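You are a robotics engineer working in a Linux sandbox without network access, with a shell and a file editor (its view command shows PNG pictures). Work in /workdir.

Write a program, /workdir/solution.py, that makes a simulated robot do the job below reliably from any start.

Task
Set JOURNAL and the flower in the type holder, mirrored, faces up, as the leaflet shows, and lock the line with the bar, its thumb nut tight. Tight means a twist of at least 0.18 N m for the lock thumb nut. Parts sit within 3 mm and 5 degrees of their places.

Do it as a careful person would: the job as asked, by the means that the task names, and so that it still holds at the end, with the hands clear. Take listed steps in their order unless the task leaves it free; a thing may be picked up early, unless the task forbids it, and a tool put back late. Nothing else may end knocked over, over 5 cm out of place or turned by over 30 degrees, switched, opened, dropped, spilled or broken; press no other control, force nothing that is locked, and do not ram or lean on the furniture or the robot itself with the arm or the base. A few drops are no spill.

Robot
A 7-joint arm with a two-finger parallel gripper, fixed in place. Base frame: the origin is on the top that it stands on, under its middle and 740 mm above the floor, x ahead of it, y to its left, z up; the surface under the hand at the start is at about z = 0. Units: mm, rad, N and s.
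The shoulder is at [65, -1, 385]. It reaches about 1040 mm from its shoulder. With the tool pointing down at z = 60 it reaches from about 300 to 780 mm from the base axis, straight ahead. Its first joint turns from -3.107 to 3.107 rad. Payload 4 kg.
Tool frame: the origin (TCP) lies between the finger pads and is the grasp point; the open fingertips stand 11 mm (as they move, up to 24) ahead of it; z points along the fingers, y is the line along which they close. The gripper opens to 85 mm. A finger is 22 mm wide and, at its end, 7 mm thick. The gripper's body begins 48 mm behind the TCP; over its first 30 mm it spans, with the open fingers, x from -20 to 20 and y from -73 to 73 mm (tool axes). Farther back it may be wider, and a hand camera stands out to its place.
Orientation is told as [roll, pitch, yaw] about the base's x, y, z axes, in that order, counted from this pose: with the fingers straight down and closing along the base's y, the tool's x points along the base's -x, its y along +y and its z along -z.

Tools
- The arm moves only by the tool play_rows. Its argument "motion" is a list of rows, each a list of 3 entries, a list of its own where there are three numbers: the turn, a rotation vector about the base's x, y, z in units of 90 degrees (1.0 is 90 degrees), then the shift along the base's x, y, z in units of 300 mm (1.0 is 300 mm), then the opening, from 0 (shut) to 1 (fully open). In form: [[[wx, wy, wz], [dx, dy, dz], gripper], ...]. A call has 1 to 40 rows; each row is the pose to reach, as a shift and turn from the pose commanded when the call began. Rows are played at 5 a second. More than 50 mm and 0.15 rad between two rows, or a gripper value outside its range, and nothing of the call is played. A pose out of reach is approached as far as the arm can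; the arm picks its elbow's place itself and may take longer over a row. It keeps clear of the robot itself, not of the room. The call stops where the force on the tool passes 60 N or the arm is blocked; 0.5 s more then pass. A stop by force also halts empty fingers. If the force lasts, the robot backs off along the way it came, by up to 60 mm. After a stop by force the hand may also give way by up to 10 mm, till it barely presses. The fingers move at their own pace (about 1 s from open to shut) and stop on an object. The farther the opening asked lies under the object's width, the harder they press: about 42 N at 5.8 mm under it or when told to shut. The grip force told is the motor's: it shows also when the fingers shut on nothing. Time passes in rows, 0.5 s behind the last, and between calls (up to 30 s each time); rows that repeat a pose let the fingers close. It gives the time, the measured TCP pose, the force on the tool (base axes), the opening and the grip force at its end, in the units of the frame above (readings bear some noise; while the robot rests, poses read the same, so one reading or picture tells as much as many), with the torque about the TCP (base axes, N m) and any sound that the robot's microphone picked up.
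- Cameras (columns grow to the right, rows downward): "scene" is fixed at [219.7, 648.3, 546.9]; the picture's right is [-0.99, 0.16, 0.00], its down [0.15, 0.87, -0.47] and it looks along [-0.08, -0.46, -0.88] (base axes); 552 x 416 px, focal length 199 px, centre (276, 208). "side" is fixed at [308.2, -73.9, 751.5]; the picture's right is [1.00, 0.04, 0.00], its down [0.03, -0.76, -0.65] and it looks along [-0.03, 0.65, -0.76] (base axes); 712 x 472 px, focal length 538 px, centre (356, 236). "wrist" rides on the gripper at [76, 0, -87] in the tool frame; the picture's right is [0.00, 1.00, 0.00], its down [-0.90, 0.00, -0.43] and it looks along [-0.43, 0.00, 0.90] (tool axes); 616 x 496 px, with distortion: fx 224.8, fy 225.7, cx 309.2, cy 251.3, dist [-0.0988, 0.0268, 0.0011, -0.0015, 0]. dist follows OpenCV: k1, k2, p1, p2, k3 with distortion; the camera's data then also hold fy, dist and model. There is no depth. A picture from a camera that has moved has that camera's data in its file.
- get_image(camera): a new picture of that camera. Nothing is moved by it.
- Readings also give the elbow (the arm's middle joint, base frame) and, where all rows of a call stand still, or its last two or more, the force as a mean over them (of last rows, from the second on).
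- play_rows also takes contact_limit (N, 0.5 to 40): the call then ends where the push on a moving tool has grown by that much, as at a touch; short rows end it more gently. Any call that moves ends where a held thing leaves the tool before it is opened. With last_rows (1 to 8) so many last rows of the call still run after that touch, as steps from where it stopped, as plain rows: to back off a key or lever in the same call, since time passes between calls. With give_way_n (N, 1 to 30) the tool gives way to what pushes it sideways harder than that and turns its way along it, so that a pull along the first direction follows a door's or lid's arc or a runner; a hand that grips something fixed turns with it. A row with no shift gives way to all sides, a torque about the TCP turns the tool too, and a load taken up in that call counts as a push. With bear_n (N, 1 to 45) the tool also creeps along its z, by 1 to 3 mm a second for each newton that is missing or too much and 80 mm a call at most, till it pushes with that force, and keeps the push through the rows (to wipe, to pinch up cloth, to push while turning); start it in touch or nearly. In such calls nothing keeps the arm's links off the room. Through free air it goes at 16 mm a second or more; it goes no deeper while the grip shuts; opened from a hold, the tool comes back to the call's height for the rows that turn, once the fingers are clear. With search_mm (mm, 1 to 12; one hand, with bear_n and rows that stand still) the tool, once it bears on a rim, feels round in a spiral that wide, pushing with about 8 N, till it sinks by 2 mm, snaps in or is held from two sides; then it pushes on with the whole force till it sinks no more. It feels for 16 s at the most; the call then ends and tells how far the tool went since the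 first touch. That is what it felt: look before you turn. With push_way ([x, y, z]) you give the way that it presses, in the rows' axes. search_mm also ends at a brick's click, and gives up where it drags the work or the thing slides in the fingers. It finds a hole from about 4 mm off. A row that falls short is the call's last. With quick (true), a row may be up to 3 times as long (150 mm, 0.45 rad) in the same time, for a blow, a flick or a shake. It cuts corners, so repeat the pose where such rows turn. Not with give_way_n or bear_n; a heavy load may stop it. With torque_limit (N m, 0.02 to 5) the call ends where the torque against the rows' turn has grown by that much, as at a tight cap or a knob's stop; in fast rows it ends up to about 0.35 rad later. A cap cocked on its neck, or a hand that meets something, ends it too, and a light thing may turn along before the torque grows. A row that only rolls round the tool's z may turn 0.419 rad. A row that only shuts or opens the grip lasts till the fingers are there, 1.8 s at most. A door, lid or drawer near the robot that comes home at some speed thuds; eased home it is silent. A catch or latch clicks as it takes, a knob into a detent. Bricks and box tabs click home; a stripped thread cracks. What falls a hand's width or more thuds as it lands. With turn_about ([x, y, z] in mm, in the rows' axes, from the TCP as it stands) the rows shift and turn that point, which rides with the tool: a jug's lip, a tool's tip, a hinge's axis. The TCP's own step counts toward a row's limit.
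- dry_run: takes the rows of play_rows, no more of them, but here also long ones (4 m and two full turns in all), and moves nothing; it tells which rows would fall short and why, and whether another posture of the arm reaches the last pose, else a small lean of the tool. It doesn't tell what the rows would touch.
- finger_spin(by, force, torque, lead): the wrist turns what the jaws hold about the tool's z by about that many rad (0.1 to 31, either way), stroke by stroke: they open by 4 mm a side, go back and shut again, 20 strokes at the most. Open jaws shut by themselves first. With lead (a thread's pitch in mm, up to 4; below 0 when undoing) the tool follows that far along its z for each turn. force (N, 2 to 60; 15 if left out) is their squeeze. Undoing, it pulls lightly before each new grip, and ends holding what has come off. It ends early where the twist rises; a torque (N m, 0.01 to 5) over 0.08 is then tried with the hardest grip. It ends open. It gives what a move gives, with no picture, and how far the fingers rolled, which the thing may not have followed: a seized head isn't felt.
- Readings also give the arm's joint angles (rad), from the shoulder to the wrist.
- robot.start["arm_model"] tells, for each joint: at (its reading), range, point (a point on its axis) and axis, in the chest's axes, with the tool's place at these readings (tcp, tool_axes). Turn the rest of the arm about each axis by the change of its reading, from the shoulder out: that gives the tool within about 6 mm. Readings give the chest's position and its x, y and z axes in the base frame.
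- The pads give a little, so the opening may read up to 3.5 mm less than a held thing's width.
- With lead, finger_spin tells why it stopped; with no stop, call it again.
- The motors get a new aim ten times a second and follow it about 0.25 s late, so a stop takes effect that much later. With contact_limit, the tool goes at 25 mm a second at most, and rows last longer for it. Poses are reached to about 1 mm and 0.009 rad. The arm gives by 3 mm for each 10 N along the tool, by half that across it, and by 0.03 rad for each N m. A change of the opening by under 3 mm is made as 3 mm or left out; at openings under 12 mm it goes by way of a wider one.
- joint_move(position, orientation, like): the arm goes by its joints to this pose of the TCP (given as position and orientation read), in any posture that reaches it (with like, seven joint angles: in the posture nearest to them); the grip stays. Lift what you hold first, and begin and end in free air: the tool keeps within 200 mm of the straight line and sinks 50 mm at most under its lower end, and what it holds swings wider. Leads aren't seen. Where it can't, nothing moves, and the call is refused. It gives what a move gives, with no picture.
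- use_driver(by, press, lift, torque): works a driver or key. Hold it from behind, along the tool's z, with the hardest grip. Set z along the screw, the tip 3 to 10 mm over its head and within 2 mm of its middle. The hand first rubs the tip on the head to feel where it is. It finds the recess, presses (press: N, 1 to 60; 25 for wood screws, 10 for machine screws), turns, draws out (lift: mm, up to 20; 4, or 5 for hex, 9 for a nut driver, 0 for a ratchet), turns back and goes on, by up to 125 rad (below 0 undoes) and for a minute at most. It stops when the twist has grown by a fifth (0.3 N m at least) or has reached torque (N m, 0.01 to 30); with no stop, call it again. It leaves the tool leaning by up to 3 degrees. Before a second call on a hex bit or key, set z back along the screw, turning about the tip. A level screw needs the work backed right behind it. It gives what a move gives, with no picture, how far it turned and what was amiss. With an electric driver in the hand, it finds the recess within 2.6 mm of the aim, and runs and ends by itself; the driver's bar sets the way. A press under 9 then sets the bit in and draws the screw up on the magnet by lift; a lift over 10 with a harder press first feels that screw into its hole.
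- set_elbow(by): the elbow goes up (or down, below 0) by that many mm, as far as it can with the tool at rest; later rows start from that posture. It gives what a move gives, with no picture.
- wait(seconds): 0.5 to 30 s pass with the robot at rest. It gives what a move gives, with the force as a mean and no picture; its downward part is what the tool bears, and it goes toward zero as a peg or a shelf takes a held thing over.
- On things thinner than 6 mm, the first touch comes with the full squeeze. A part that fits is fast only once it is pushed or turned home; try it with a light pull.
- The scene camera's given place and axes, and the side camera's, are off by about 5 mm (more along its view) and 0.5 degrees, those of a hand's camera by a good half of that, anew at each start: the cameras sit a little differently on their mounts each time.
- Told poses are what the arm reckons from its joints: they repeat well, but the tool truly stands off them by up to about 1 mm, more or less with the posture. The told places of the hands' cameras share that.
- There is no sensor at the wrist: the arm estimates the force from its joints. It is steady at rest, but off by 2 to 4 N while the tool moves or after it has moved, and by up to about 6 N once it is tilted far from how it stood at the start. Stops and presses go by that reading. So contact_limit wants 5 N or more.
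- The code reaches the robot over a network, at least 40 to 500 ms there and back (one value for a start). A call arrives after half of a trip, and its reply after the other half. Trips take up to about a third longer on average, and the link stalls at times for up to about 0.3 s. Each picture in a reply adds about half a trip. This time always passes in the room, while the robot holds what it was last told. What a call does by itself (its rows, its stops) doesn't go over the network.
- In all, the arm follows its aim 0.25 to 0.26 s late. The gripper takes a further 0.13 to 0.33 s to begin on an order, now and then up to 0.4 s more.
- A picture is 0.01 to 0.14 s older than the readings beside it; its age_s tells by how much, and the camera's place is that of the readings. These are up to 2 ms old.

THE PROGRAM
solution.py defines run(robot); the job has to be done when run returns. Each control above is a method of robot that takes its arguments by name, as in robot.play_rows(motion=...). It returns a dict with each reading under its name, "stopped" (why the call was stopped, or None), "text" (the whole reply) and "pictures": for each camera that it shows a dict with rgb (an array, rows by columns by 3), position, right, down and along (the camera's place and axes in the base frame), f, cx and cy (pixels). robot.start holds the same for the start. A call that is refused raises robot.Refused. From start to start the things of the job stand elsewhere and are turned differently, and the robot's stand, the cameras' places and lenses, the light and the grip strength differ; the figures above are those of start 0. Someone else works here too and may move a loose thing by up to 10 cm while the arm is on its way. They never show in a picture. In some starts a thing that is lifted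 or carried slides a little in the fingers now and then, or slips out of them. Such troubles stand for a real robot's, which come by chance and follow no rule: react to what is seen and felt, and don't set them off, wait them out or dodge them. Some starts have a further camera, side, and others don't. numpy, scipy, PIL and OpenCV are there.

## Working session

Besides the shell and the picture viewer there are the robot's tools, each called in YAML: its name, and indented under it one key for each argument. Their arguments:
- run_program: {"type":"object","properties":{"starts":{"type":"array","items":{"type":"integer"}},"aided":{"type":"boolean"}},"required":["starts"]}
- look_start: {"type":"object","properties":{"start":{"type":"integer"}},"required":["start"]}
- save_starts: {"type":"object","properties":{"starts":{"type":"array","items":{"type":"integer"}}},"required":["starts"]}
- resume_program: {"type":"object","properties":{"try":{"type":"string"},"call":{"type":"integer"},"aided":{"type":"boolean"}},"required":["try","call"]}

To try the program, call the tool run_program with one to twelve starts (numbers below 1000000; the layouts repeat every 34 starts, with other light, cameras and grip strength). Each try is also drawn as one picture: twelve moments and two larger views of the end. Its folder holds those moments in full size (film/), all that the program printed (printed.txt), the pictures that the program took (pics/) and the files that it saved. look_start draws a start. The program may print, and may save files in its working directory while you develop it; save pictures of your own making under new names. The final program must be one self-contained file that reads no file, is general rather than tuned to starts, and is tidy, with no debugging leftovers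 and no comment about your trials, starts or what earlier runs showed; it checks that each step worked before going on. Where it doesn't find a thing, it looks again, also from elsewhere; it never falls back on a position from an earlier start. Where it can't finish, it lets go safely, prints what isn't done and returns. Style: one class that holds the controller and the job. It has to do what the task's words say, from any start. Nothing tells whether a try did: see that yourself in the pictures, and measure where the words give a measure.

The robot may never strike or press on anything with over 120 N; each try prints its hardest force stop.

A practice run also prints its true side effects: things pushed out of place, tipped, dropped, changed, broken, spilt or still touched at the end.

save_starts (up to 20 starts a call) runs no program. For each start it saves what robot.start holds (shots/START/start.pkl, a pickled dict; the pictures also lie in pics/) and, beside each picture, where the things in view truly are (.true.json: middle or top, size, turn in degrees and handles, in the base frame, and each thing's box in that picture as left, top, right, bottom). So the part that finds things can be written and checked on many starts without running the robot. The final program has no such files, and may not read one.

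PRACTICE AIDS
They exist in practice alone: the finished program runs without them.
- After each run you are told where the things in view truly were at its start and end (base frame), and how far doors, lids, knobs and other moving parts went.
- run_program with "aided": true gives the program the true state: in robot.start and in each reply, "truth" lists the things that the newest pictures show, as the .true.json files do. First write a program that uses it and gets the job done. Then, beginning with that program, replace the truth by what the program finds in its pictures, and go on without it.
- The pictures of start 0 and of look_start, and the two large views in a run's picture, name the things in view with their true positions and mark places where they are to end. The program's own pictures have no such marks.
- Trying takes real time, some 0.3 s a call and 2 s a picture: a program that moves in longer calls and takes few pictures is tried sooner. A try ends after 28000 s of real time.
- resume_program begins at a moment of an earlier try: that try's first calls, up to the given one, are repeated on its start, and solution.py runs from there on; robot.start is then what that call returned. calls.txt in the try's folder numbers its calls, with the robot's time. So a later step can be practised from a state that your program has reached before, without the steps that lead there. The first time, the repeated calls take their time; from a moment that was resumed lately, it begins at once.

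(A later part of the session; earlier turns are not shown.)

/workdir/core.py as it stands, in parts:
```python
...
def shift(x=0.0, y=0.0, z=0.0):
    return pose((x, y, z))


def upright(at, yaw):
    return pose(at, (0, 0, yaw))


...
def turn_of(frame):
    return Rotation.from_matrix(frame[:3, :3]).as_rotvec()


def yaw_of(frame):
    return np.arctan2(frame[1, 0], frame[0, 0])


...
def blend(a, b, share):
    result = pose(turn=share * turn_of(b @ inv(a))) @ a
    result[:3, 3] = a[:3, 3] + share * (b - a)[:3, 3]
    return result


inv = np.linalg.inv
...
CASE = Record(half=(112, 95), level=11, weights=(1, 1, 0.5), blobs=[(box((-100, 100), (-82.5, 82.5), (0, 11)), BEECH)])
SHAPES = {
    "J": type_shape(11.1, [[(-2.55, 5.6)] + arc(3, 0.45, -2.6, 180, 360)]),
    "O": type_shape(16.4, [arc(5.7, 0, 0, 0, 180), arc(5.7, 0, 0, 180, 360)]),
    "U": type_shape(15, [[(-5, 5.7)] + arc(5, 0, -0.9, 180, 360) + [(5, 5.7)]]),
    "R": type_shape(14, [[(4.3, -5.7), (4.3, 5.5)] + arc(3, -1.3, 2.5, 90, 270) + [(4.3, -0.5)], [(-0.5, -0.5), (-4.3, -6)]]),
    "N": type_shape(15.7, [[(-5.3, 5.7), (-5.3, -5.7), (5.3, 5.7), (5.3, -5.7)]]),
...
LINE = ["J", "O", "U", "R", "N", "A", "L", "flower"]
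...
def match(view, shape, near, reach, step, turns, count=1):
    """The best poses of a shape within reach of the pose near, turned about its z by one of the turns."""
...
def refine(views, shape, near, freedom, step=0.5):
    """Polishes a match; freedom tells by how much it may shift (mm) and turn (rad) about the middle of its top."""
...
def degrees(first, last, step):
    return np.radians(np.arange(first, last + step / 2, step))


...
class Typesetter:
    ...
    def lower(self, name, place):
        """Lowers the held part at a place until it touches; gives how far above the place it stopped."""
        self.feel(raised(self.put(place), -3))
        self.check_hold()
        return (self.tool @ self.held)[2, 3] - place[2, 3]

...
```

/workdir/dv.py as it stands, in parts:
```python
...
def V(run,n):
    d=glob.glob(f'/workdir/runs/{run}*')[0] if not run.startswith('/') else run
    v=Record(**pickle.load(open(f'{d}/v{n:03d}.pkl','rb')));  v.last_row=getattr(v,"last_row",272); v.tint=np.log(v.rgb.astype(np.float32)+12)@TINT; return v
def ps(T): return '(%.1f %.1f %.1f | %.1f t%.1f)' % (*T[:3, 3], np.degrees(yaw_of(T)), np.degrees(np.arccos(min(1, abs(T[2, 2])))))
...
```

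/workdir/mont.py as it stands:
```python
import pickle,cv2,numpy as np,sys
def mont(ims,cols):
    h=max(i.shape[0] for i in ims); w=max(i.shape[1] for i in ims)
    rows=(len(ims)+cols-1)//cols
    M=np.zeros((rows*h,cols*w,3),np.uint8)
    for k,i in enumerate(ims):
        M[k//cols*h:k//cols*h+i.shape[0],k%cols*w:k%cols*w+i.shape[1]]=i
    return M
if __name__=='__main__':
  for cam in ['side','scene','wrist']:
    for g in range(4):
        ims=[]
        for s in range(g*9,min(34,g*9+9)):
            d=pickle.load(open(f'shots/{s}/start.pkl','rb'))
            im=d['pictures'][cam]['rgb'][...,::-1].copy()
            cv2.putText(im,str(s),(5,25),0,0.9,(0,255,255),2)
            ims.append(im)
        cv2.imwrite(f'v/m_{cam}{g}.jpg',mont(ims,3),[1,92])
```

run_program:
  starts: [1,3]
  aided: true

```text
start 1: the program ran to its end; ended at 147 s after 52 calls; force stops 0; side effects: none; picture: runs/014_start1/film.png
truly, at the start (base frame, mm): letter j type middle [802.0, 202.0, 17.0], turned -30.0 degrees; letter o type middle [738.0, 184.0, 17.0], turned -30.0 degrees; letter u type middle [674.0, 166.0, 17.0], turned -30.0 degrees; letter r type middle [778.0, 160.0, 17.0], turned -30.0 degrees; letter n type middle [699.0, 207.0, 17.0], turned -30.0 degrees; letter a type middle [683.0, 272.0, 17.0], turned -30.0 degrees; letter l type middle [659.0, 230.0, 17.0], turned -30.0 degrees; flower type middle [714.0, 142.0, 17.0], turned -30.0 degrees; lock bar middle [263.0, 191.0, 5.0], turned 122.0 degrees; lock thumb nut middle [292.0, 285.0, 6.0], turned -11.0 degrees; letter t type middle [635.0, 189.0, 17.0], turned -30.0 degrees; letter d type middle [723.0, 248.0, 17.0], turned -30.0 degrees; type case middle [718.0, 195.0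, 6.0], turned -30.0 degrees; leaflet middle [459.0, 457.0, 133.0], turned -7.0 degrees; letter e type middle [763.0, 225.0, 17.0], turned -30.0 degrees
truly, at the end (base frame, mm): letter j type middle [802.0, 202.0, 17.0], turned -30.0 degrees; letter o type middle [738.0, 184.0, 17.0], turned -30.0 degrees; letter u type middle [674.0, 166.0, 17.0], turned -30.0 degrees; letter r type middle [778.0, 160.0, 17.0], turned -30.0 degrees; letter n type middle [699.0, 207.0, 17.0], turned -30.0 degrees; letter a type middle [683.0, 272.0, 17.0], turned -30.0 degrees; letter l type middle [659.0, 230.0, 17.0], turned -30.0 degrees; flower type middle [714.0, 142.0, 17.0], turned -30.0 degrees; lock bar middle [263.0, 191.0, 5.0], turned 122.0 degrees; lock thumb nut middle [292.0, 285.0, 6.0], turned -11.0 degrees; letter t type middle [635.0, 189.0, 17.0], turned -30.0 degrees; leaflet middle [459.0, 457.0, 133.0], turned -7.0 degrees
Not finished: the J was not found. Not in place: J, O, U, R, N, A, L, flower, bar, nut.

start 3: the program ran to its end; ended at 612 s after 321 calls; force stops 0; side effects: none; picture: runs/014_start3/film.png
truly, at the start (base frame, mm): letter j type middle [816.0, 293.0, 17.0], turned -7.0 degrees; letter o type middle [764.0, 251.0, 17.0], turned -7.0 degrees; letter u type middle [712.0, 209.0, 17.0], turned -7.0 degrees; letter r type middle [810.0, 245.0, 17.0], turned -7.0 degrees; letter n type middle [718.0, 257.0, 17.0], turned -7.0 degrees; letter a type middle [679.0, 310.0, 17.0], turned -7.0 degrees; letter l type middle [673.0, 263.0, 17.0], turned -7.0 degrees; flower type middle [758.0, 203.0, 17.0], turned -7.0 degrees; lock bar middle [460.0, 85.0, 5.0], turned 35.0 degrees; lock thumb nut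 middle [519.0, 321.0, 6.0], turned -157.0 degrees; leaflet middle [466.0, 537.0, 133.0], turned 3.0 degrees; foil proof board middle [140.0, 486.0, 2.0], turned 6.0 degrees; letter t type middle [667.0, 215.0, 17.0], turned -7.0 degrees; letter d type middle [725.0, 304.0, 17.0], turned -7.0 degrees
truly, at the end (base frame, mm): letter j type middle [582.0, 256.0, 52.0], turned 0.0 degrees; letter o type middle [568.0, 256.0, 52.0], turned 0.0 degrees; letter u type middle [553.0, 256.0, 52.0], turned 0.0 degrees; letter r type middle [538.0, 256.0, 52.0], turned 0.0 degrees; letter n type middle [523.0, 256.0, 52.0], turned 0.0 degrees; letter a type middle [506.0, 256.0, 52.0], turned 0.0 degrees; letter l type middle [491.0, 256.0, 52.0], turned 0.0 degrees; flower type middle [476.0, 256.0, 52.0], turned 0.0 degrees; lock bar middle [434.0, 256.0, 44.0], turned 0.0 degrees; lock thumb nut middle [425.0, 256.0, 55.0], turned -66.0 degrees; letter t type middle [667.0, 215.0, 17.0], turned -7.0 degrees; leaflet middle [466.0, 537.0, 133.0], turned 3.0 degrees; letter d type middle [725.0, 304.0, 17.0], turned -7.0 degrees
Not finished: the nut was not found. Not in place: nut.
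```

```bash
cd /workdir && grep -v "pic " runs/014_start1/log.txt | sed -n '9,24p' | cut -c1-200; echo; grep -v "pic " runs/014_start3/log.txt | sed -n '9,75p' | cut -c1-220
```

```text
===== J
14 27s  travel<search [438.7, 274.1, 150.1] e[-0.3  0.5  0.1] F [-0.7, 0.1, -2.2] o 85.3 0.1 j7 -1.7 
15 30s  travel<look_for_case [544.8, 206.1, 290.5] e[ 0.4 -0.2  0.5] F [-0.3, -1.1, -1.3] o 85.3 0.0 j7 -0.5 
17 33s  travel<look_for_case [506.4, 284.7, 289.6] e[-0.1  0.1 -0.4] F [-0.4, -0.6, -0.3] o 85.3 0.0 j7 0.4 
19 38s  travel<look_for_case [506.6, 127.9, 290.3] e[-0.1 -0.   0.3] F [-0.2, 0.2, -0.6] o 85.3 0.0 j7 -1.3 
21 41s  travel<look_for_case [402.7, 297.2, 290.0] e[0.  0.2 0. ] F [0.4, -1.9, -2.6] o 85.3 0.0 j7 -1.6 
23 46s  travel<look_for_case [403.3, 115.2, 290.0] e[0.4 0.  0. ] F [-0.8, -0.3, 0.6] o 85.3 0.1 j7 0.8 
   LOOK_FOR_CASE False []
26 49s  travel<search [293.2, 125.5, 174.7] e[-0.3  0.3 -0.3] F [0.9, -0.5, -2.0] o 85.3 0.1 j7 0.1 
29 60s  travel<search [473.6, 191.0, 175.3] e[ 0.9 -0.5  0.3] F [0.8, -1.5, 0.0] o 85.3 0.0 j7 0.1 
32 70s  travel<search [310.1, 66.5, 174.7] e[-0.7 -0.5 -0.3] F [-1.1, -0.5, -2.1] o 85.3 0.1 j7 0.2 
35 82s  travel<search [328.5, 107.1, 174.6] e[-0.1  0.1 -0.4] F [0.1, -0.1, -0.7] o 85.3 0.2 j7 1.1 
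38 92s  travel<search [506.6, 171.6, 174.8] e[-0.   0.3 -0.2] F [-0.7, -1.7, -0.4] o 85.3 0.1 j7 1.1 
41 102s  travel<search [340.6, 41.0, 175.6] e[-0.2 -0.2  0.6] F [0.5, -1.5, -1.7] o 85.3 0.0 j7 1.1 
44 115s  travel<search [297.4, 165.0, 175.2] e[-0.4  0.5  0.2] F [0.0, 0.0, -1.0] o 85.3 0.0 j7 -0.9 
47 126s  travel<search [479.9, 230.7, 174.9] e[ 0.7  0.2 -0.1] F [-0.4, -0.2, -0.8] o 85.3 0.0 j7 -0.9 

===== J
14 22s  travel<search [491.7, 324.0, 150.8] e[ 0.5 -0.3  0.8] F [-0.4, 0.5, -0.7] o 85.1 0.0 j7 -1.6 
15 26s  travel<look_for_case [594.8, 255.6, 290.2] e[0.2 0.2 0.2] F [-1.9, 1.7, -1.1] o 85.1 0.1 j7 -0.2 
17 28s  travel<look_for_case [556.9, 334.4, 289.7] e[-0.4  0.5 -0.3] F [-0.9, 0.7, 0.4] o 85.1 0.0 j7 0.6 
19 32s  travel<look_for_case [556.3, 176.5, 290.0] e[-0.  -0.8 -0. ] F [0.5, 0.3, 0.9] o 85.1 0.0 j7 -1.0 
   LOOK_FOR_CASE (247.7 -1.4 -0.0|-7.3 t0.0) [0.72]
22 36s  travel<search [709.6, 241.1, 174.6] e[ 0.1  0.2 -0.4] F [-0.9, 0.5, 0.3] o 85.1 0.1 j7 0.1 
   SEARCH J (320.8 38.2 5.0|-7.4 t0.0) ['bar', 'nut', 'U', 'J', 'R', 'D', 'E', 'T', 'L', 'A', 'flower', 'O', 'N']
   PLAN J lean 0.40 turn 0 fits
25 46s  travel [760.9, 300.2, 102.9] e[ 0.1  0.5 -0.1] F [-1.1, -0.2, 0.0] o 33.3 0.1 j7 -0.4 
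   SIGHT J True [0.92] (320.4 38.8 5.0|-7.3 t0.0) TRUE (321.1 38.9 5.0|-6.7 t0.0) tilt 0
27 48s  feel<pick [796.6, 295.3, 80.6] e[-0.1 -0.   0.1] F [-1.7, 1.1, -0.6] o 33.3 0.1 j7 -0.5 
28 51s  feel<pick [811.8, 293.7, 43.6] e[-0.4  0.5 -0. ] F [0.4, -0.1, 0.2] o 33.3 0.1 j7 -0.5 
29 52s  set_grip<pick [812.6, 293.0, 43.6] e[ 0.5 -0.4 -0. ] F [0.4, -0.2, 0.6] o 17.0 24.5 j7 -0.5 
30 56s  travel<carry [570.9, 255.7, 108.8] e[0.3 0.2 0.2] F [-1.0, 1.5, -0.3] o 17.0 24.3 j7 -0.2 
   GAUGE J [0.59] (79.2 0.0 70.0|-0.0 t0.0) held [-12.18  -0.    36.8 ] TRUE (79.4 -0.5 70.0|0.3 t0.0) tilt 0
32 57s  set_type [570.5, 255.6, 95.0] e[-0.1  0.1  0.3] F [0.9, 0.2, 0.0] o 17.0 25.4 j7 -0.2 
33 59s  feel<lower [570.9, 255.8, 78.5] e[0.3 0.3 2.8] F [-0.6, 0.2, 3.8] o 17.0 24.7 j7 -0.2 
   LOWER -2.3
   GAUGE J [0.6] (78.8 0.9 40.0|-0.0 t0.0) held [-11.67  -0.82  34.53] TRUE (79.4 0.5 40.0|0.3 t0.0) tilt 0
35 61s  feel<set_type [578.7, 255.6, 78.6] e[-0.3  0.9  1.9] F [-2.5, 1.9, 3.4] o 17.0 25.0 j7 -0.2 
36 63s  set_grip<let_go [578.6, 255.7, 78.6] e[-0.4  0.8  1.4] F [-0.9, 1.2, -0.3] o 27.4 0.0 j7 -0.2 
37 64s  let_go<set_type [568.7, 254.5, 149.4] e[-0.4 -0.7 -1.1] F [-0.1, -0.2, -0.6] o 26.6 0.0 j7 -0.2 
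   PLAN J lean 0.00 turn 0 fits
39 66s  travel [557.1, 255.7, 150.9] e[ 0.4 -0.2 -1.1] F [-0.4, 0.1, 0.3] o 33.3 0.1 j7 -0.3 
   SIGHT J True [0.79] (85.4 0.5 40.0|1.5 t0.0) TRUE (86.4 0.5 40.0|0.3 t0.0) tilt 0
41 68s  feel<pick [580.0, 255.5, 114.9] e[-0.1 -0.5 -1.4] F [-0.9, -0.3, 0.9] o 32.9 0.1 j7 -0.2 
42 71s  feel<pick [580.0, 256.2, 75.4] e[-0.1  0.2 -0.9] F [-0.3, -0.4, 1.3] o 32.9 0.1 j7 -0.2 
43 72s  set_grip<pick [579.9, 256.2, 75.4] e[-0.1  0.2 -0.6] F [-0.4, -0.5, 1.4] o 17.0 24.5 j7 -0.2 
   GAUGE J [0.68] (85.7 0.9 40.0|1.6 t0.1) held [ 0.41 -0.32 35.85] TRUE (87.4 0.5 40.0|2.3 t0.0) tilt 0
45 74s  feel<set_type [580.3, 255.4, 75.5] e[-1.   0.3 -0.7] F [-3.3, 1.7, 0.8] o 17.0 24.6 j7 -0.3 
46 75s  set_grip<let_go [581.3, 255.0, 75.8] e[ 0.2 -0.2 -0.2] F [-1.5, 0.8, 1.2] o 27.4 0.1 j7 -0.3 
47 76s  let_go<set_type [581.0, 254.3, 151.1] e[-0.2 -0.8  0.1] F [-0.8, 0.8, 0.5] o 27.4 0.1 j7 -0.3 
   PLAN J lean 0.00 turn 0 fits
49 78s  travel [556.4, 256.0, 151.4] e[-0.1  0.3  0. ] F [0.0, 0.4, 1.0] o 33.3 0.0 j7 -0.3 
   SIGHT J True [0.8] (86.7 0.2 40.0|0.6 t0.0) TRUE (87.4 0.5 40.0|0.3 t0.0) tilt 0
   SET_PART J done
===== O
   PLAN O lean 0.15 turn 0 fits
52 80s  travel [721.2, 254.3, 112.7] e[ 0.3 -0.2 -0.3] F [-1.9, 1.3, -0.8] o 33.3 0.0 j7 -0.4 
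   SIGHT O True [0.91] (269.0 -2.7 5.0|-6.5 t0.0) TRUE (269.4 -3.4 5.0|-6.7 t0.0) tilt 0
54 82s  feel<pick [750.6, 253.1, 81.9] e[ 0.1 -0.2 -0.3] F [0.4, 0.1, 0.2] o 33.3 0.1 j7 -0.4 
55 85s  feel<pick [756.7, 253.0, 42.9] e[0.3 0.4 0.3] F [-1.7, -0.1, 0.3] o 33.3 0.1 j7 -0.4 
56 86s  set_grip<pick [756.8, 252.2, 41.9] e[ 0.3 -0.5 -0.8] F [-1.0, 0.1, 0.5] o 16.6 24.8 j7 -0.4 
57 89s  travel<carry [552.6, 255.8, 107.7] e[0.  0.2 0.1] F [-0.7, 0.1, -1.5] o 16.6 25.3 j7 -0.3 
   GAUGE O [0.7] (64.9 0.3 70.0|0.0 t0.0) held [ 1.22 -0.28 38.22] TRUE (65.4 0.4 71.0|0.3 t0.0) tilt 0
59 91s  set_type [552.4, 254.8, 93.6] e[-0.5 -0.5 -0. ] F [0.0, -0.3, -0.3] o 16.6 24.5 j7 -0.3 
60 93s  feel<lower [553.0, 255.7, 77.0] e[0.1 0.4 2.4] F [-2.5, -0.7, 4.3] o 16.6 25.4 j7 -0.3 
   LOWER -2.4
   GAUGE O [0.7] (66.5 0.1 40.0|0.0 t0.0) held [ 2.82 -0.29 36.02] TRUE (66.4 0.4 40.0|0.3 t0.0) tilt 0
62 94s  feel<set_type [559.7, 256.1, 76.9] e[0.  0.8 1.4] F [-3.3, 2.1, 4.3] o 16.6 25.0 j7 -0.3 
63 96s  set_grip<let_go [559.5, 255.9, 76.9] e[-0.2  0.4  1. ] F [-1.8, 1.6, 0.7] o 27.4 0.1 j7 -0.3 
64 98s  let_go<set_type [556.2, 255.7, 150.1] e[ 0.3  0.1 -0.7] F [-0.2, 0.8, -0.1] o 27.4 0.0 j7 -0.3 
   PLAN O lean 0.00 turn 0 fits
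66 99s  travel [539.0, 255.5, 150.9] e[-0.1 -0.4 -1. ] F [-1.1, 0.3, -0.3] o 33.3 0.0 j7 -0.3 
   SIGHT O True [0.83] (72.3 0.9 40.0|8.7 t0.0) TRUE (72.4 0.5 40.0|0.3 t0.0) tilt 0
68 102s  feel<pick [562.8, 255.0, 115.3] e[-0.4 -0.9 -1. ] F [0.3, 1.3, 0.8] o 33.3 0.0 j7 -0.2 
69 104s  feel<pick [563.3, 255.7, 75.8] e[ 0.1 -0.2 -0.5] F [-1.4, 0.1, -0.3] o 33.3 0.1 j7 -0.2 
70 106s  set_grip<pick [563.4, 255.6, 75.9] e[ 0.2 -0.2 -0.2] F [-0.9, 0.3, 0.1] o 18.1 24.7 j7 -0.2 
   GAUGE O [0.71] (72.1 0.9 40.0|8.6 t0.1) held [ 3.62 -0.18 36.04] TRUE (72.4 0.5 40.0|4.3 t0.0) tilt 0
72 107s  feel<set_type [564.3, 255.7, 76.0] e[ 0.1  0.3 -0.4] F [-1.7, 1.2, -0.6] o 17.0 25.1 j7 -0.3 
73 108s  set_grip<let_go [564.4, 255.7, 75.9] e[ 0.2  0.2 -0.4] F [-1.6, 0.7, -0.7] o 27.4 0.1 j7 -0.3 
74 110s  let_go<set_type [564.3, 255.2, 150.8] e[ 0.  -0.3 -0.4] F [-0.6, -1.0, -2.0] o 27.4 0.0 j7 -0.3 
   PLAN O lean 0.00 turn 0 fits
76 111s  travel [538.7, 255.9, 151.7] e[-0.4  0.1  0.2] F [-0.4, -0.6, 1.9] o 33.3 0.1 j7 -0.3 
   SIGHT O True [0.85] (73.7 0.4 40.0|6.4 t0.0) TRUE (73.4 0.5 40.0|-0.7 t0.0) tilt 0
78 114s  feel<pick [564.3, 255.3, 115.7] e[-0.3 -0.2 -0.6] F [0.0, 0.9, 0.2] o 33.3 0.1 j7 -0.2 
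```

```bash
cd /workdir && grep -E "SIGHT|GAUGE|LOWER|=====" runs/014_start3/log.txt | sed -n '16,70p' | cut -c1-150; grep -v "pic " runs/014_start3/log.txt | sed -n '/===== bar/,$p' | head -50 | cut -c1-260
```

```text
   SIGHT O True [0.85] (73.7 0.4 40.0|6.4 t0.0) TRUE (73.4 0.5 40.0|-0.7 t0.0) tilt 0
   GAUGE O [0.71] (73.1 0.5 40.0|6.4 t0.1) held [ 3.47 -0.16 36.18] TRUE (73.4 0.5 40.0|4.3 t0.0) tilt 0
   SIGHT O True [0.83] (73.2 0.6 40.0|6.3 t0.0) TRUE (73.4 0.5 40.0|-0.7 t0.0) tilt 0
   GAUGE O [0.71] (72.9 0.9 40.0|6.2 t0.1) held [ 3.34 -0.26 36.3 ] TRUE (73.4 0.5 40.0|4.3 t0.0) tilt 0
   SIGHT O True [0.85] (73.2 0.2 40.0|8.2 t0.0) TRUE (73.4 0.5 40.0|0.3 t0.0) tilt 0
   GAUGE O [0.71] (72.9 0.5 40.0|8.1 t0.1) held [ 3.65 -0.19 36.24] TRUE (73.4 0.5 40.0|4.3 t0.0) tilt 0
   SIGHT O True [0.84] (73.8 0.6 40.0|2.0 t0.0) TRUE (73.4 0.5 40.0|-0.7 t0.0) tilt 0
===== U
   SIGHT U True [0.93] (217.6 -45.2 5.0|-7.3 t0.0) TRUE (217.6 -45.7 5.0|-6.7 t0.0) tilt 0
   GAUGE U [0.7] (48.8 0.4 70.0|-0.1 t0.0) held [ 3.97 -0.45 36.23] TRUE (49.4 -0.7 70.0|-0.7 t0.0) tilt 0
   LOWER 0.0
   GAUGE U [0.73] (50.3 0.4 40.0|0.1 t0.1) held [ 4.01 -0.44 36.26] TRUE (50.4 0.3 40.0|0.3 t0.0) tilt 0
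   SIGHT U True [0.82] (57.7 0.2 40.0|1.6 t0.0) TRUE (57.4 0.4 40.0|0.3 t0.0) tilt 0
===== R
   SIGHT R True [0.9] (315.1 -8.9 5.0|-8.0 t0.0) TRUE (315.4 -9.1 5.0|-6.7 t0.0) tilt 0
   GAUGE R [0.73] (23.8 0.5 70.0|-0.0 t0.1) held [-11.12  -0.45  36.78] TRUE (24.4 0.2 70.0|-0.7 t0.0) tilt 0
   LOWER -2.3
   GAUGE R [0.7] (24.8 0.1 40.0|-0.0 t0.1) held [-9.69 -0.45 34.8 ] TRUE (24.4 0.2 40.0|-0.7 t0.0) tilt 0
   SIGHT R True [0.82] (30.6 0.5 40.0|-2.2 t0.0) TRUE (31.4 0.2 40.0|-0.7 t0.0) tilt 0
   GAUGE R [0.76] (31.0 0.7 40.0|-2.2 t0.1) held [ 5.31 -0.32 36.12] TRUE (31.4 0.2 40.0|-2.7 t0.0) tilt 0
   SIGHT R True [0.81] (43.1 0.3 40.0|0.2 t0.0) TRUE (43.4 0.3 40.0|0.3 t0.0) tilt 0
===== N
   SIGHT N True [0.88] (223.5 2.0 5.0|-7.2 t0.0) TRUE (223.3 2.4 5.0|-6.7 t0.0) tilt 0
   GAUGE N [0.72] (19.3 0.3 69.8|-0.0 t0.1) held [ 3.66 -0.32 36.23] TRUE (20.4 0.1 69.0|0.3 t0.0) tilt 0
   LOWER -2.3
   GAUGE N [0.76] (21.7 0.0 40.0|-0.0 t0.0) held [ 5.32 -0.32 33.94] TRUE (21.4 0.1 40.0|0.3 t0.0) tilt 0
   SIGHT N True [0.8] (26.7 0.6 40.0|0.6 t0.0) TRUE (27.4 0.2 40.0|0.3 t0.0) tilt 0
   GAUGE N [0.77] (25.9 0.9 40.0|0.6 t0.1) held [ 3.24 -0.36 36.03] TRUE (27.4 0.2 40.0|0.3 t0.0) tilt 0
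   SIGHT N True [0.83] (27.7 0.3 40.0|0.1 t0.0) TRUE (28.4 0.2 40.0|0.3 t0.0) tilt 0
===== A
   SIGHT A True [0.91] (183.5 56.4 5.0|-7.1 t0.0) TRUE (184.0 55.1 5.0|-6.7 t0.0) tilt 0
   GAUGE A [0.7] (3.2 0.6 69.9|-0.1 t0.0) held [ 3.49 -0.53 36.23] TRUE (3.4 0.0 70.0|0.3 t0.0) tilt 0
   LOWER 0.1
   GAUGE A [0.71] (3.5 0.3 40.0|0.3 t0.1) held [ 3.45 -0.56 36.36] TRUE (4.4 0.0 40.0|0.3 t0.0) tilt 0
   SIGHT A True [0.81] (11.4 0.7 40.0|0.4 t0.0) TRUE (11.4 0.1 40.0|0.3 t0.0) tilt 0
===== L
   SIGHT L True [0.87] (178.1 7.9 5.0|-7.0 t0.0) TRUE (178.3 8.1 5.0|-6.7 t0.0) tilt 0
   GAUGE L [0.7] (-11.0 0.6 70.1|0.0 t0.1) held [ 6.67 -0.45 36.23] TRUE (-11.7 1.0 71.0|0.3 t0.0) tilt 1
   LOWER -2.3
   GAUGE L [0.76] (-9.8 0.2 40.0|0.0 t0.1) held [ 8.34 -0.57 33.93] TRUE (-11.6 -0.0 40.0|0.3 t0.0) tilt 0
   SIGHT L True [0.8] (-5.1 0.1 40.0|0.6 t0.0) TRUE (-4.6 -0.0 40.0|0.3 t0.0) tilt 0
   GAUGE L [0.75] (-4.9 0.4 40.0|0.6 t0.1) held [ 6.31 -0.4  35.94] TRUE (-4.6 -0.0 40.0|0.3 t0.0) tilt 0
   SIGHT L True [0.78] (-3.4 0.2 40.0|0.3 t0.0) TRUE (-3.6 -0.0 40.0|-0.7 t0.0) tilt 0
===== flower
   SIGHT flower True [0.9] (263.1 -50.6 5.0|-7.0 t0.0) TRUE (263.7 -51.4 5.0|-6.7 t0.0) tilt 0
   GAUGE flower [0.65] (-27.3 0.3 70.0|-0.0 t0.0) held [ 1.71 -0.28 36.88] TRUE (-26.6 -0.1 71.0|-0.7 t0.0) tilt 0
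   LOWER -0.1
   GAUGE flower [0.69] (-26.5 0.2 40.0|-0.2 t0.1) held [ 1.79 -0.28 36.79] TRUE (-25.6 -0.1 40.0|-0.7 t0.0) tilt 0
   SIGHT flower True [0.77] (-19.1 -0.5 40.0|0.2 t0.0) TRUE (-18.6 -0.1 40.0|0.3 t0.0) tilt 0
===== bar
   SIGHT bar True [0.97, 0.94] (-34.0 -170.3 -0.0|34.6 t0.0) TRUE (-33.6 -171.2 -0.0|35.3 t0.0) tilt 0
   GAUGE bar [0.87] (-60.8 0.4 67.1|-0.0 t0.0) held [-0.45 -0.22 27.73] TRUE (-60.7 0.7 67.0|0.3 t0.0) tilt 0
   LOWER -0.2
   SIGHT bar True [0.81, 0.77] (-60.8 0.1 40.0|-0.3 t0.0) TRUE (-60.6 -0.3 40.0|0.3 t0.0) tilt 0
===== nut
===== bar
   PLAN bar lean 0.00 turn 0 fits
241 316s  travel [437.5, 73.3, 102.8] e[-0.1 -0.6  0.1] F [0.8, -0.5, 0.1] o 33.3 0.0 j7 0.3 
   SIGHT bar True [0.97, 0.94] (-34.0 -170.3 -0.0|34.6 t0.0) TRUE (-33.6 -171.2 -0.0|35.3 t0.0) tilt 0
243 319s  feel<pick [459.8, 86.0, 66.9] e[ 0.2  0.1 -0.8] F [-1.2, -1.6, 0.3] o 33.3 0.1 j7 0.4 
244 321s  feel<pick [460.1, 86.1, 27.7] e[ 0.5  0.2 -0. ] F [-0.3, 0.4, 0.9] o 33.3 0.1 j7 0.4 
245 323s  set_grip<pick [460.2, 86.1, 27.8] e[0.5 0.2 0.1] F [-0.1, 0.3, 1.1] o 16.6 24.7 j7 0.4 
246 326s  travel<carry [434.3, 256.8, 95.2] e[-0.   0.5  0.5] F [-1.2, -0.7, -0.2] o 16.6 24.2 j7 -0.4 
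   GAUGE bar [0.87] (-60.8 0.4 67.1|-0.0 t0.0) held [-0.45 -0.22 27.73] TRUE (-60.7 0.7 67.0|0.3 t0.0) tilt 0
248 327s  set_bar [435.1, 256.4, 92.6] e[ 0.3  0.3 -0.2] F [-0.8, -0.8, -0.3] o 16.6 25.1 j7 -0.4 
249 330s  feel<lower [434.8, 256.3, 67.6] e[0.  0.2 2.8] F [-1.8, 1.4, 1.4] o 16.6 24.6 j7 -0.4 ["stopped in row 11: the force on the tool changed by as much as was asked; the commanded pose now lies on the row's line, as far along as the tool got"]
   LOWER -0.2
250 331s  set_grip<let_go [434.8, 256.3, 67.6] e[0. 0. 0.] F [-1.7, 1.6, 1.1] o 26.3 0.0 j7 -0.4 
251 332s  let_go<set_bar [434.5, 256.3, 142.8] e[-0.3  0.   0.2] F [-0.8, -0.8, 1.1] o 26.3 0.1 j7 -0.4 
   PLAN bar lean 0.00 turn 0 fits
253 334s  travel [409.6, 256.6, 142.9] e[ 0.2 -0.1  0.3] F [-0.1, -0.6, -0.4] o 32.6 0.1 j7 -0.4 
   SIGHT bar True [0.81, 0.77] (-60.8 0.1 40.0|-0.3 t0.0) TRUE (-60.6 -0.3 40.0|0.3 t0.0) tilt 0
   SET_PART bar done
===== nut
   PLAN nut lean 0.00 turn 75 fits
256 338s  travel [513.5, 297.0, 101.5] e[ 0.7 -0.2 -0.1] F [0.9, 0.4, 0.3] o 40.3 0.0 j7 0.6 
   SIGHT nut True [0.79] (23.5 64.4 -0.0|0.3 t0.0) TRUE (24.0 65.2 -0.0|-156.7 t0.0) tilt 0
258 340s  feel<pick [518.1, 320.2, 66.4] e[-0.4 -0.1 -0.2] F [-0.7, 0.5, 1.5] o 40.3 0.0 j7 0.6 
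259 343s  feel<pick [518.3, 320.2, 26.8] e[-0.2 -0.1  0.2] F [0.2, 1.6, 0.8] o 40.3 0.0 j7 0.5 
260 344s  set_grip<pick [518.3, 320.2, 27.0] e[-0.2 -0.1  0.3] F [0.3, 1.6, 1.2] o 24.8 24.8 j7 0.5 
261 348s  travel<carry [424.5, 256.1, 95.3] e[ 0.1 -0.3 -0.3] F [-0.2, 0.8, 1.0] o 24.8 25.5 j7 -0.4 
   GAUGE nut [0.94] (-70.3 0.1 68.9|0.4 t0.0) held [-0.15 -0.14 26.61] TRUE (-69.6 -0.4 68.0|128.3 t0.0) tilt 0
263 349s  set_nut [424.6, 256.1, 90.6] e[ 0.  -0.2 -0. ] F [-1.2, -0.2, 0.6] o 24.8 24.6 j7 -0.4 
264 350s  feel<lower [424.8, 256.1, 83.4] e[ 0.2 -0.2 -0.2] F [-0.1, 0.2, 0.3] o 24.8 24.8 j7 -0.4 
   LOWER -3.1
   GAUGE nut [0.97] (-67.8 0.1 60.0|0.4 t0.0) held [ 2.14 -0.27 23.55] TRUE (-69.6 -0.4 57.0|128.3 t0.0) tilt 0
266 352s  set_nut [422.5, 256.5, 87.7] e[0.2 0.4 0.1] F [0.2, 1.1, -1.3] o 24.8 24.5 j7 -0.4 
267 353s  feel<lower [422.3, 256.4, 86.7] e[-0.   0.3  6.1] F [-0.5, 1.1, 0.5] o 24.8 24.5 j7 -0.4 ["stopped in row 3: the force on the tool changed by as much as was asked; the commanded pose now lies on the row's line, as far along as the tool got"]
   LOWER 3.1
   GAUGE nut [0.97] (-72.6 0.1 60.0|0.4 t0.2) held [-0.29 -0.19 26.67] TRUE (-71.6 -0.4 60.0|128.3 t0.0) tilt 1
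269 354s  set_nut [424.6, 255.7, 90.7] e[-0.1 -0.5 -0. ] F [-0.6, 0.9, -1.5] o 24.8 24.7 j7 -0.4 
270 355s  feel<lower [424.6, 255.8, 83.7] e[-0.1 -0.4 -0. ] F [0.9, 1.7, 0.9] o 24.8 24.6 j7 -0.4 
   LOWER -3.0
   GAUGE nut [0.96] (-68.0 -0.0 60.0|0.3 t0.1) held [ 1.94 -0.28 23.67] TRUE (-69.6 -0.4 57.0|128.3 t0.0) tilt 0
272 416s finger_spin screw<set_nut [425.3, 255.9, 82.4]  F [-0.7, 1.1, 1.1] o 37.7 0.0 j7 -0.5 ['fingers rolled: 12.601', 'strokes: 6']
273 416s  screw<set_nut [425.0, 256.2, 82.7] e[0.3 0.1 0.3] F [0.4, 0.8, -0.6] o 42.5 0.0 j7 -0.5 
274 477s finger_spin screw<set_nut [424.5, 255.8, 82.2]  F [-0.1, 0.7, -0.7] o 37.7 0.1 j7 -0.5 ['fingers rolled: 12.601', 'strokes: 6']
275 478s  screw<set_nut [425.0, 256.2, 82.3] e[0.3 0.1 0.1] F [-1.2, 0.3, 0.2] o 42.5 0.1 j7 -0.5 
276 539s finger_spin screw<set_nut [424.8, 256.1, 79.8]  F [0.3, -1.6, 0.0] o 37.7 0.1 j7 -0.6 ['fingers rolled: 12.601', 'strokes: 6']
277 540s  screw<set_nut [425.5, 256.2, 80.4] e[0.8 0.1 0.6] F [-1.2, -0.2, 0.4] o 42.5 0.1 j7 -0.5 
278 574s finger_spin screw<set_nut [424.9, 256.1, 79.7]  F [1.1, -0.5, 0.2] o 36.3 0.1 j7 -1.9 ['fingers rolled: 5.166', 'strokes: 4', 'stopped: the twist at the wrist rose to the torque asked for']
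279 576s  set_grip<screw [424.9, 256.2, 79.7] e[0.  0.1 0. ] F [1.1, -0.4, 0.2] o 42.5 0.0 j7 -1.9 
280 577s  screw<set_nut [425.2, 256.2, 155.1] e[0.3 0.1 0.4] F [-0.2, 0.6, 0.8] o 42.5 0.0 j7 -2.1 
   PLAN nut lean 0.00 turn 30 fits
282 582s  travel [402.5, 244.5, 151.0] e[-0.2  0.5  0.4] F [0.2, 0.3, -0.3] o 39.6 0.1 j7 -0.1 
```

```bash
cd /workdir && cat > t9.py <<'E'
from dv import *
import glob
ims=[];seen=set()
for f in sorted(glob.glob('runs/014_start3/v*.pkl')):
    v=V('014_start3',int(f[-7:-4]))
    key=(v.part,v.who,round((v.tool[2,3])/25))
    if v.part in('J','R','A','bar','nut') and v.who in('gauge','sight') and key not in seen and np.linalg.norm((v.tool-v.holder)[:2,3])<150:
        seen.add(key); im=cv2.resize(v.rgb[190:390,229:389,::-1],None,fx=2,fy=2,interpolation=cv2.INTER_CUBIC); cv2.putText(im,f[-7:-4]+v.part,(2,16),0,.6,(0,255,255),2); ims.append(im)
cv2.imwrite('v/a.png',mont(ims,5))
E
python t9.py; grep -v "pic " runs/014_start3/log.txt | sed -n '/^282 /,$p' | head -4 | cut -c1-160
```

```text
282 582s  travel [402.5, 244.5, 151.0] e[-0.2  0.5  0.4] F [0.2, 0.3, -0.3] o 39.6 0.1 j7 -0.1 
   SIGHT nut False [0.66] (-70.2 0.0 49.0|-0.0 t0.0) TRUE (-69.6 -0.4 49.0|-65.7 t0.0) tilt 0
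284 583s  travel<search [402.7, 244.5, 151.1] e[0.  0.4 0.4] F [0.1, 0.3, -0.3] o 39.6 0.0 j7 -0.1 
286 584s  travel<search [396.2, 235.9, 239.8] e[ 0.4 -0.4 -0.2] F [-1.2, 0.6, 0.2] o 39.6 0.0 j7 -0.0 
```

View /workdir/v/a.png

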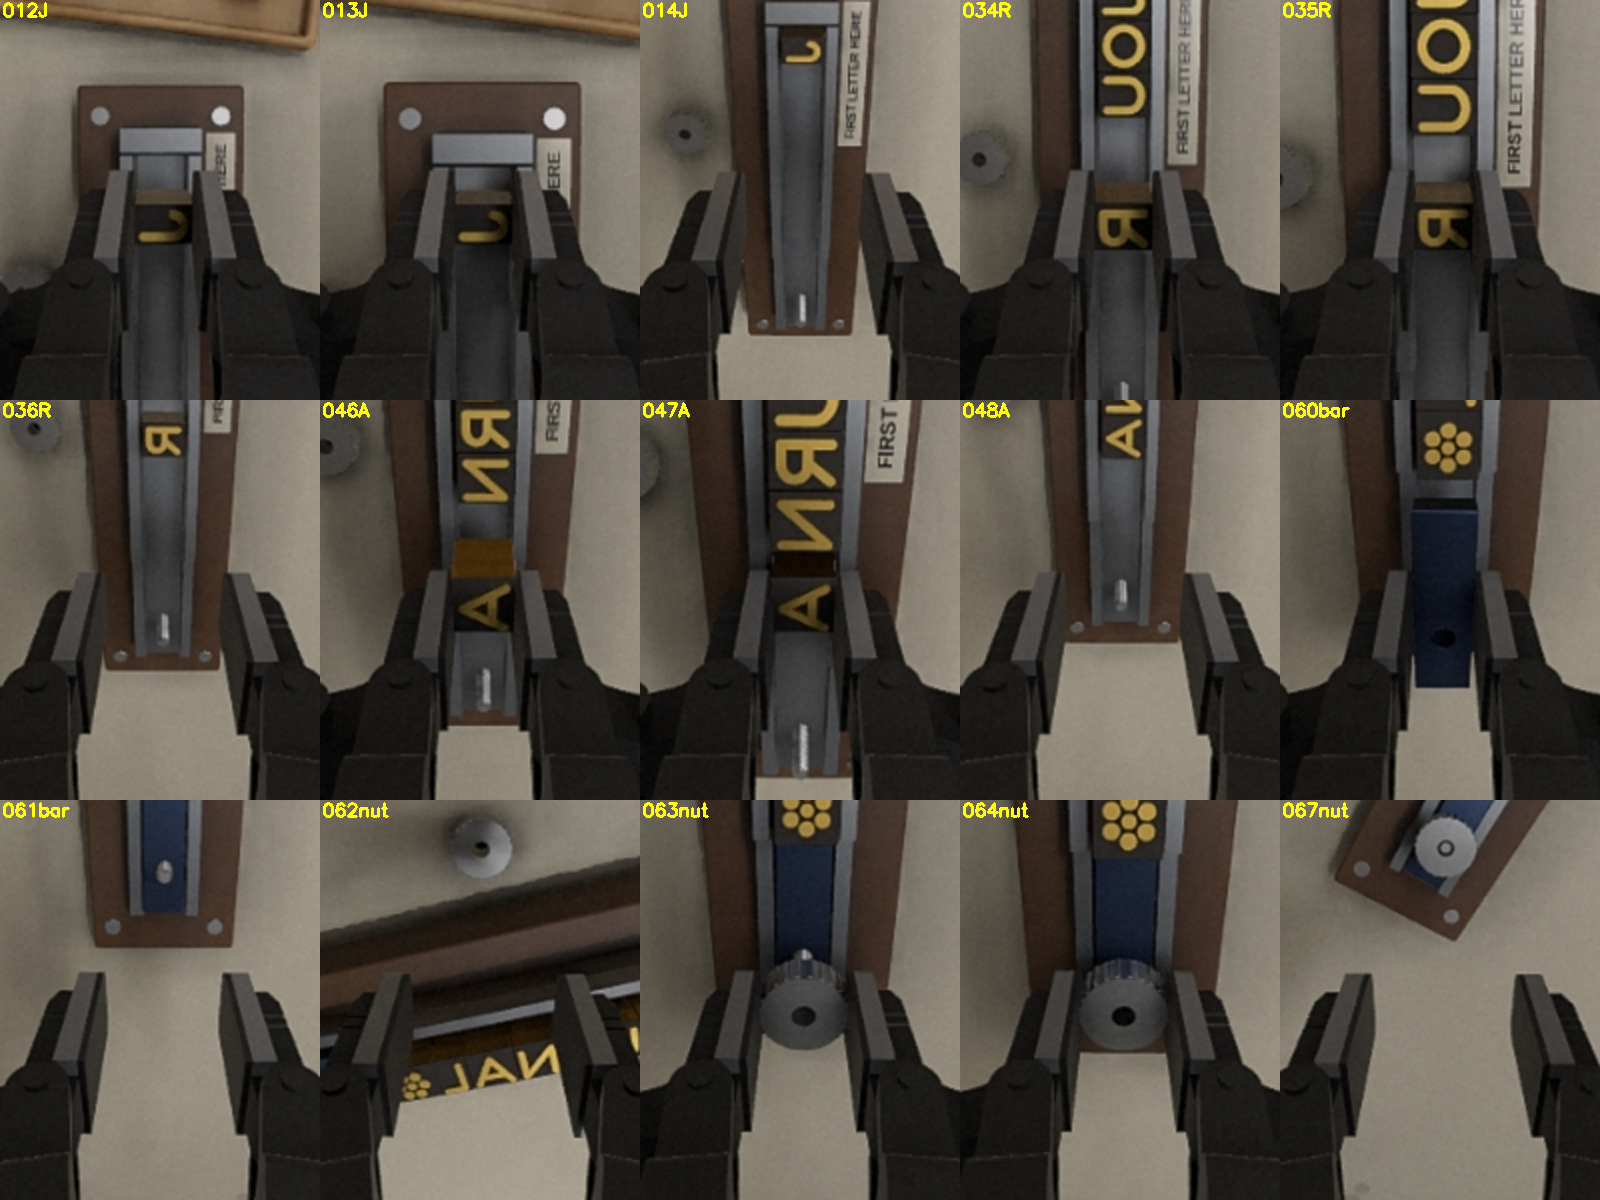

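```bash
cd /workdir && cat >> dv.py <<'E'
TN = {n: 'letter %s type' % n.lower() for n in 'JOURNALDET'}; TN.update(flower='flower type', bar='lock bar', nut='lock thumb nut')
def views(run):
    d=glob.glob(f'/workdir/runs/{run}*')[0]
    for f in sorted(glob.glob(d+'/v*.pkl')):
        v=V(d,int(f[-7:-4])); v.n=int(f[-7:-4]); yield v
def truep(v,name):
    t={t['name']:t for t in v.truth or []}.get(TN[name])
    return None if t is None else upright(np.array(t['centre'][:2]+[t['foot_top_z'][0]]),np.radians(t['yaw']))
E
cat > t9.py <<'E'
from dv import *
import copy
for r in ('014_start1','014_start3'):
  for v in views(r):
    if v.who=='look_for_case':
        o=[]
        for w in [(1,1,.5),(1,.3,0),(1,0,0)]:
            CASE.weights=w
            fs=match(v,CASE,v.holder@shift(250),250,5,degrees(0,175,5),2); o.append('%.2f %s %.2f'%(fs[0].score,ps(inv(v.holder)@fs[0].pose),fs[1].score))
        print(r,v.n,*o)
VS=[v for v in views('014_start3') if v.part in LINE and v.who in('gauge','sight')]
for m,w in [(1,(.5,.5,6)),(-.3,(.5,.5,6)),(-.3,(.5,1,3)),(-.3,(0,1,1.5)),(-.3,(0,1,0)),(.3,(0,1,3))]:
  for who in ('gauge','sight'):
    R=[]
    for v in VS:
        P=truep(v,v.part)
        if v.who!=who or P[2,3]<30 or (who=='gauge' and P[2,3]<60): continue
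        sh=copy.copy(SHAPES[v.part]); sh.half=(sh.size[0]/2+m,8.5+m); sh.weights=w
        f=refine([v],sh,match(v,sh,P,8,.5,[0])[0].pose,(3,1,0,0,0,0.2*(who=='sight')),.4); E=inv(P)@f.pose
        R.append([f.score,E[0,3],E[1,3],np.degrees(yaw_of(E))*(v.part!='O')])
    R=np.array(R); print(m,w,who,len(R),'min %.2f'%R[:,0].min(),R.mean(0),R.std(0))
E
python t9.py
```

```text
014_start1 7 0.69 (274.2 -8.2 0.0 | 150.0 t0.0) 0.35 0.80 (274.2 -8.2 0.0 | 150.0 t0.0) 0.38 0.84 (274.2 -8.2 0.0 | 150.0 t0.0) 0.44
014_start1 8 0.53 (274.2 -8.2 0.0 | 150.0 t0.0) 0.30 0.65 (274.2 -8.2 0.0 | 150.0 t0.0) 0.29 0.70 (274.2 -8.2 0.0 | 150.0 t0.0) 0.29
014_start1 9 0.71 (271.7 -12.5 0.0 | 150.0 t0.0) 0.27 0.79 (271.7 -12.5 0.0 | 150.0 t0.0) 0.36 0.82 (271.7 -12.5 0.0 | 150.0 t0.0) 0.37
014_start1 10 0.25 (-5.4 108.2 0.0 | 95.0 t0.0) 0.24 0.27 (213.5 26.8 0.0 | 150.0 t0.0) 0.23 0.29 (213.5 26.8 0.0 | 150.0 t0.0) 0.25
014_start1 11 0.31 (0.9 -93.6 0.0 | 175.0 t0.0) 0.26 0.34 (179.5 -277.7 0.0 | 15.0 t0.0) 0.29 0.36 (179.5 -277.7 0.0 | 15.0 t0.0) 0.28
014_start3 7 0.73 (245.0 0.4 0.0 | 175.0 t0.0) 0.30 0.83 (245.0 0.4 0.0 | 175.0 t0.0) 0.38 0.86 (245.0 0.4 0.0 | 175.0 t0.0) 0.40
014_start3 8 0.62 (245.0 0.4 0.0 | 175.0 t0.0) 0.30 0.72 (245.0 0.4 0.0 | 175.0 t0.0) 0.32 0.76 (245.0 0.4 0.0 | 175.0 t0.0) 0.36
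014_start3 9 0.74 (250.0 0.0 0.0 | 175.0 t0.0) 0.30 0.81 (250.0 0.0 0.0 | 175.0 t0.0) 0.35 0.84 (250.0 0.0 0.0 | 175.0 t0.0) 0.37
1 (0.5, 0.5, 6) gauge 8 min 0.59 [ 0.68 -0.34  0.41  0.  ] [0.04 0.81 0.47 0.  ]
1 (0.5, 0.5, 6) sight 16 min 0.77 [ 0.81 -0.25  0.07  0.07] [0.02 0.43 0.28 0.61]
-0.3 (0.5, 0.5, 6) gauge 8 min 0.64 [ 0.75 -0.29  0.42  0.  ] [0.05 0.79 0.49 0.  ]
-0.3 (0.5, 0.5, 6) sight 16 min 0.93 [ 0.95 -0.25 -0.07 -0.63] [0.01 0.44 0.25 0.63]
-0.3 (0.5, 1, 3) gauge 8 min 0.72 [ 0.78 -0.26  0.36  0.  ] [0.03 0.76 0.5  0.  ]
-0.3 (0.5, 1, 3) sight 16 min 0.73 [ 0.82 -0.2  -0.06 -0.58] [0.04 0.45 0.25 0.61]
-0.3 (0, 1, 1.5) gauge 8 min 0.75 [ 0.82 -0.22  0.3   0.  ] [0.03 0.76 0.51 0.  ]
-0.3 (0, 1, 1.5) sight 16 min 0.60 [ 0.72 -0.14 -0.09 -0.54] [0.05 0.48 0.35 0.84]
-0.3 (0, 1, 0) gauge 8 min 0.77 [ 0.84 -0.2   0.23  0.  ] [0.04 0.75 0.53 0.  ]
-0.3 (0, 1, 0) sight 16 min 0.57 [ 0.68 -0.17 -0.01 -0.43] [0.05 0.68 0.83 1.23]
0.3 (0, 1, 3) gauge 8 min 0.69 [ 0.76 -0.25  0.37  0.  ] [0.04 0.77 0.51 0.  ]
0.3 (0, 1, 3) sight 16 min 0.70 [ 0.76 -0.21 -0.18 -0.91] [0.03 0.46 0.3  0.75]
```

```bash
cd /workdir && cat > t9.py <<'E'
from dv import *
import copy
VS=[v for v in views('014_start3') if v.part in LINE and v.who in('gauge','sight')]
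for who,lo,hi in (('gauge',60,99),('gauge',30,60),('sight',30,60),('sight',0,30)):
  for share in (0,0.5,1):
    R=[]
    for v in VS:
        P=truep(v,v.part)
        if v.who!=who or not lo<P[2,3]<hi: continue
        u=copy.copy(v); u.camera=blend(v.camera,v.told@v.mount_error,share)
        sh=copy.copy(SHAPES[v.part]); sh.half=(sh.size[0]/2-.3,8.2); sh.weights=(0,1,1.5) if who=='gauge' else (.5,.5,6)
        f=refine([u],sh,match(u,sh,P,8,.5,[0])[0].pose,(3,1,0,0,0,0.2*(who=='sight')),.4); E=inv(P)@f.pose
        R.append([E[0,3],E[1,3]])
    R=np.array(R); print(who,lo,share,len(R),R.mean(0),R.std(0))
D=np.array([np.r_[(v.told-v.tool@v.mount)[:3,3],1000*turn_of(v.told@inv(v.tool@v.mount))] for v in VS]); print(D.mean(0),D.std(0))
E
python t9.py
```

```text
gauge 60 0 8 [-0.22  0.3 ] [0.76 0.51]
gauge 60 0.5 8 [-0.26  0.32] [0.68 0.46]
gauge 60 1 8 [-0.3   0.35] [0.61 0.44]
gauge 30 0 16 [-0.19  0.16] [0.7  0.27]
gauge 30 0.5 16 [-0.31  0.16] [0.56 0.23]
gauge 30 1 16 [-0.43  0.16] [0.45 0.25]
sight 30 0 16 [-0.25 -0.07] [0.44 0.25]
sight 30 0.5 16 [-0.24 -0.07] [0.31 0.18]
sight 30 1 16 [-0.23 -0.06] [0.28 0.19]
sight 0 0 8 [-0.34  0.22] [0.32 0.55]
sight 0 0.5 8 [-0.38  0.21] [0.27 0.42]
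sight 0 1 8 [-0.42  0.19] [0.27 0.33]
[-0.03 -0.03  0.06 -0.03  0.21 -0.74] [0.3  0.33 0.79 1.36 1.85 2.32]
```

View /workdir/runs/014_start3/film.png

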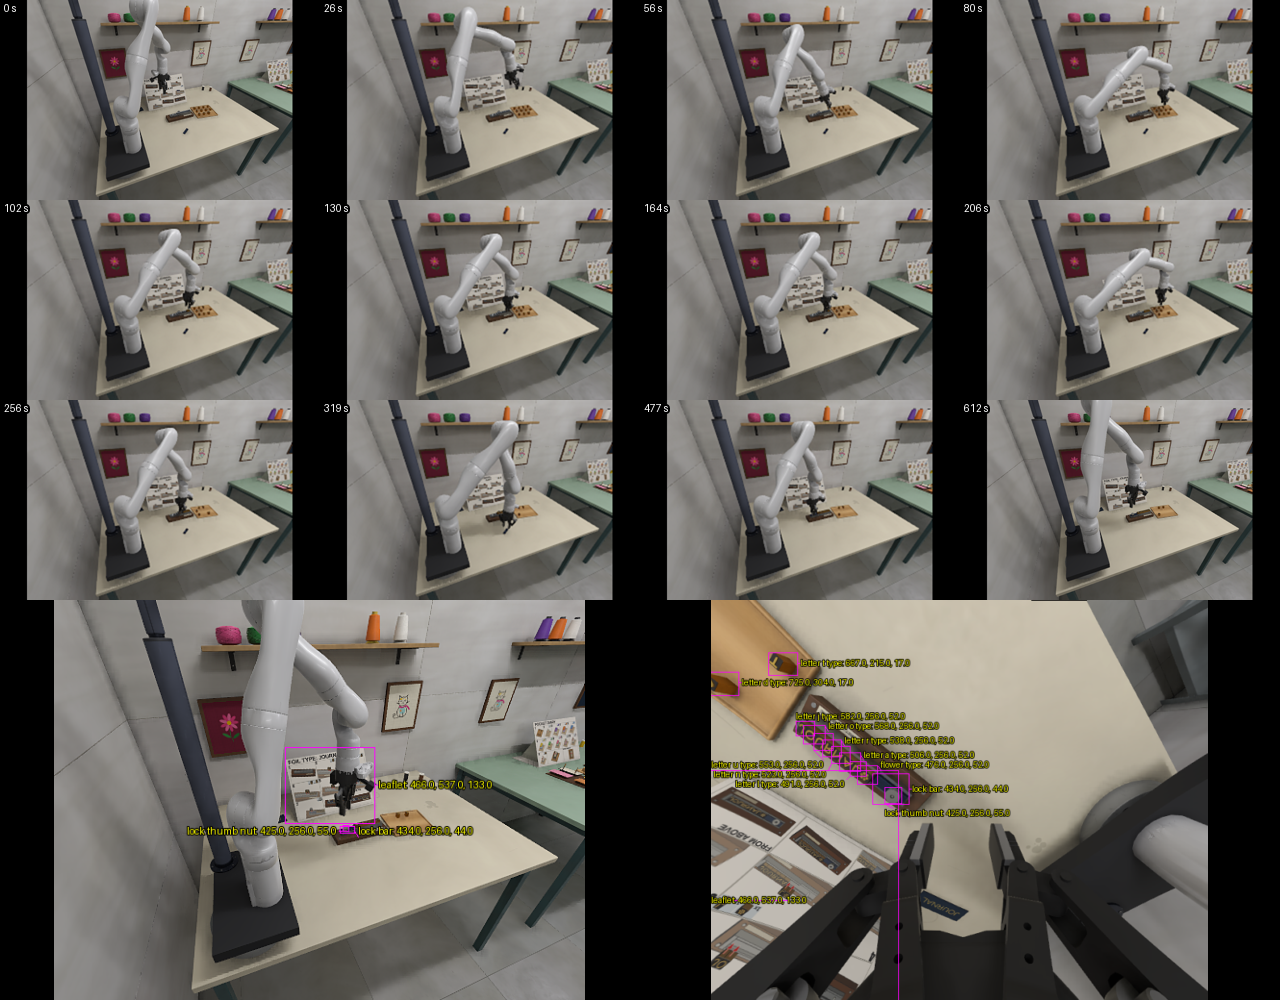

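```bash
cd /workdir && ls runs/014_start3/film runs/014_start3 | grep -v "^v0" | head -50; tail -3 runs/014_start3/calls.txt | cut -c1-200
```

```text
runs/014_start3:
calls.txt
film
film.png
log.txt
pics
printed.txt
solution.py

runs/014_start3/film:
00_0s.png
01_26s.png
02_56s.png
03_80s.png
04_102s.png
05_130s.png
06_164s.png
07_206s.png
08_256s.png
09_319s.png
10_477s.png
11_612s.png
319 610.7 s play_rows
320 610.8 s get_image
321 612.0 s play_rows
```

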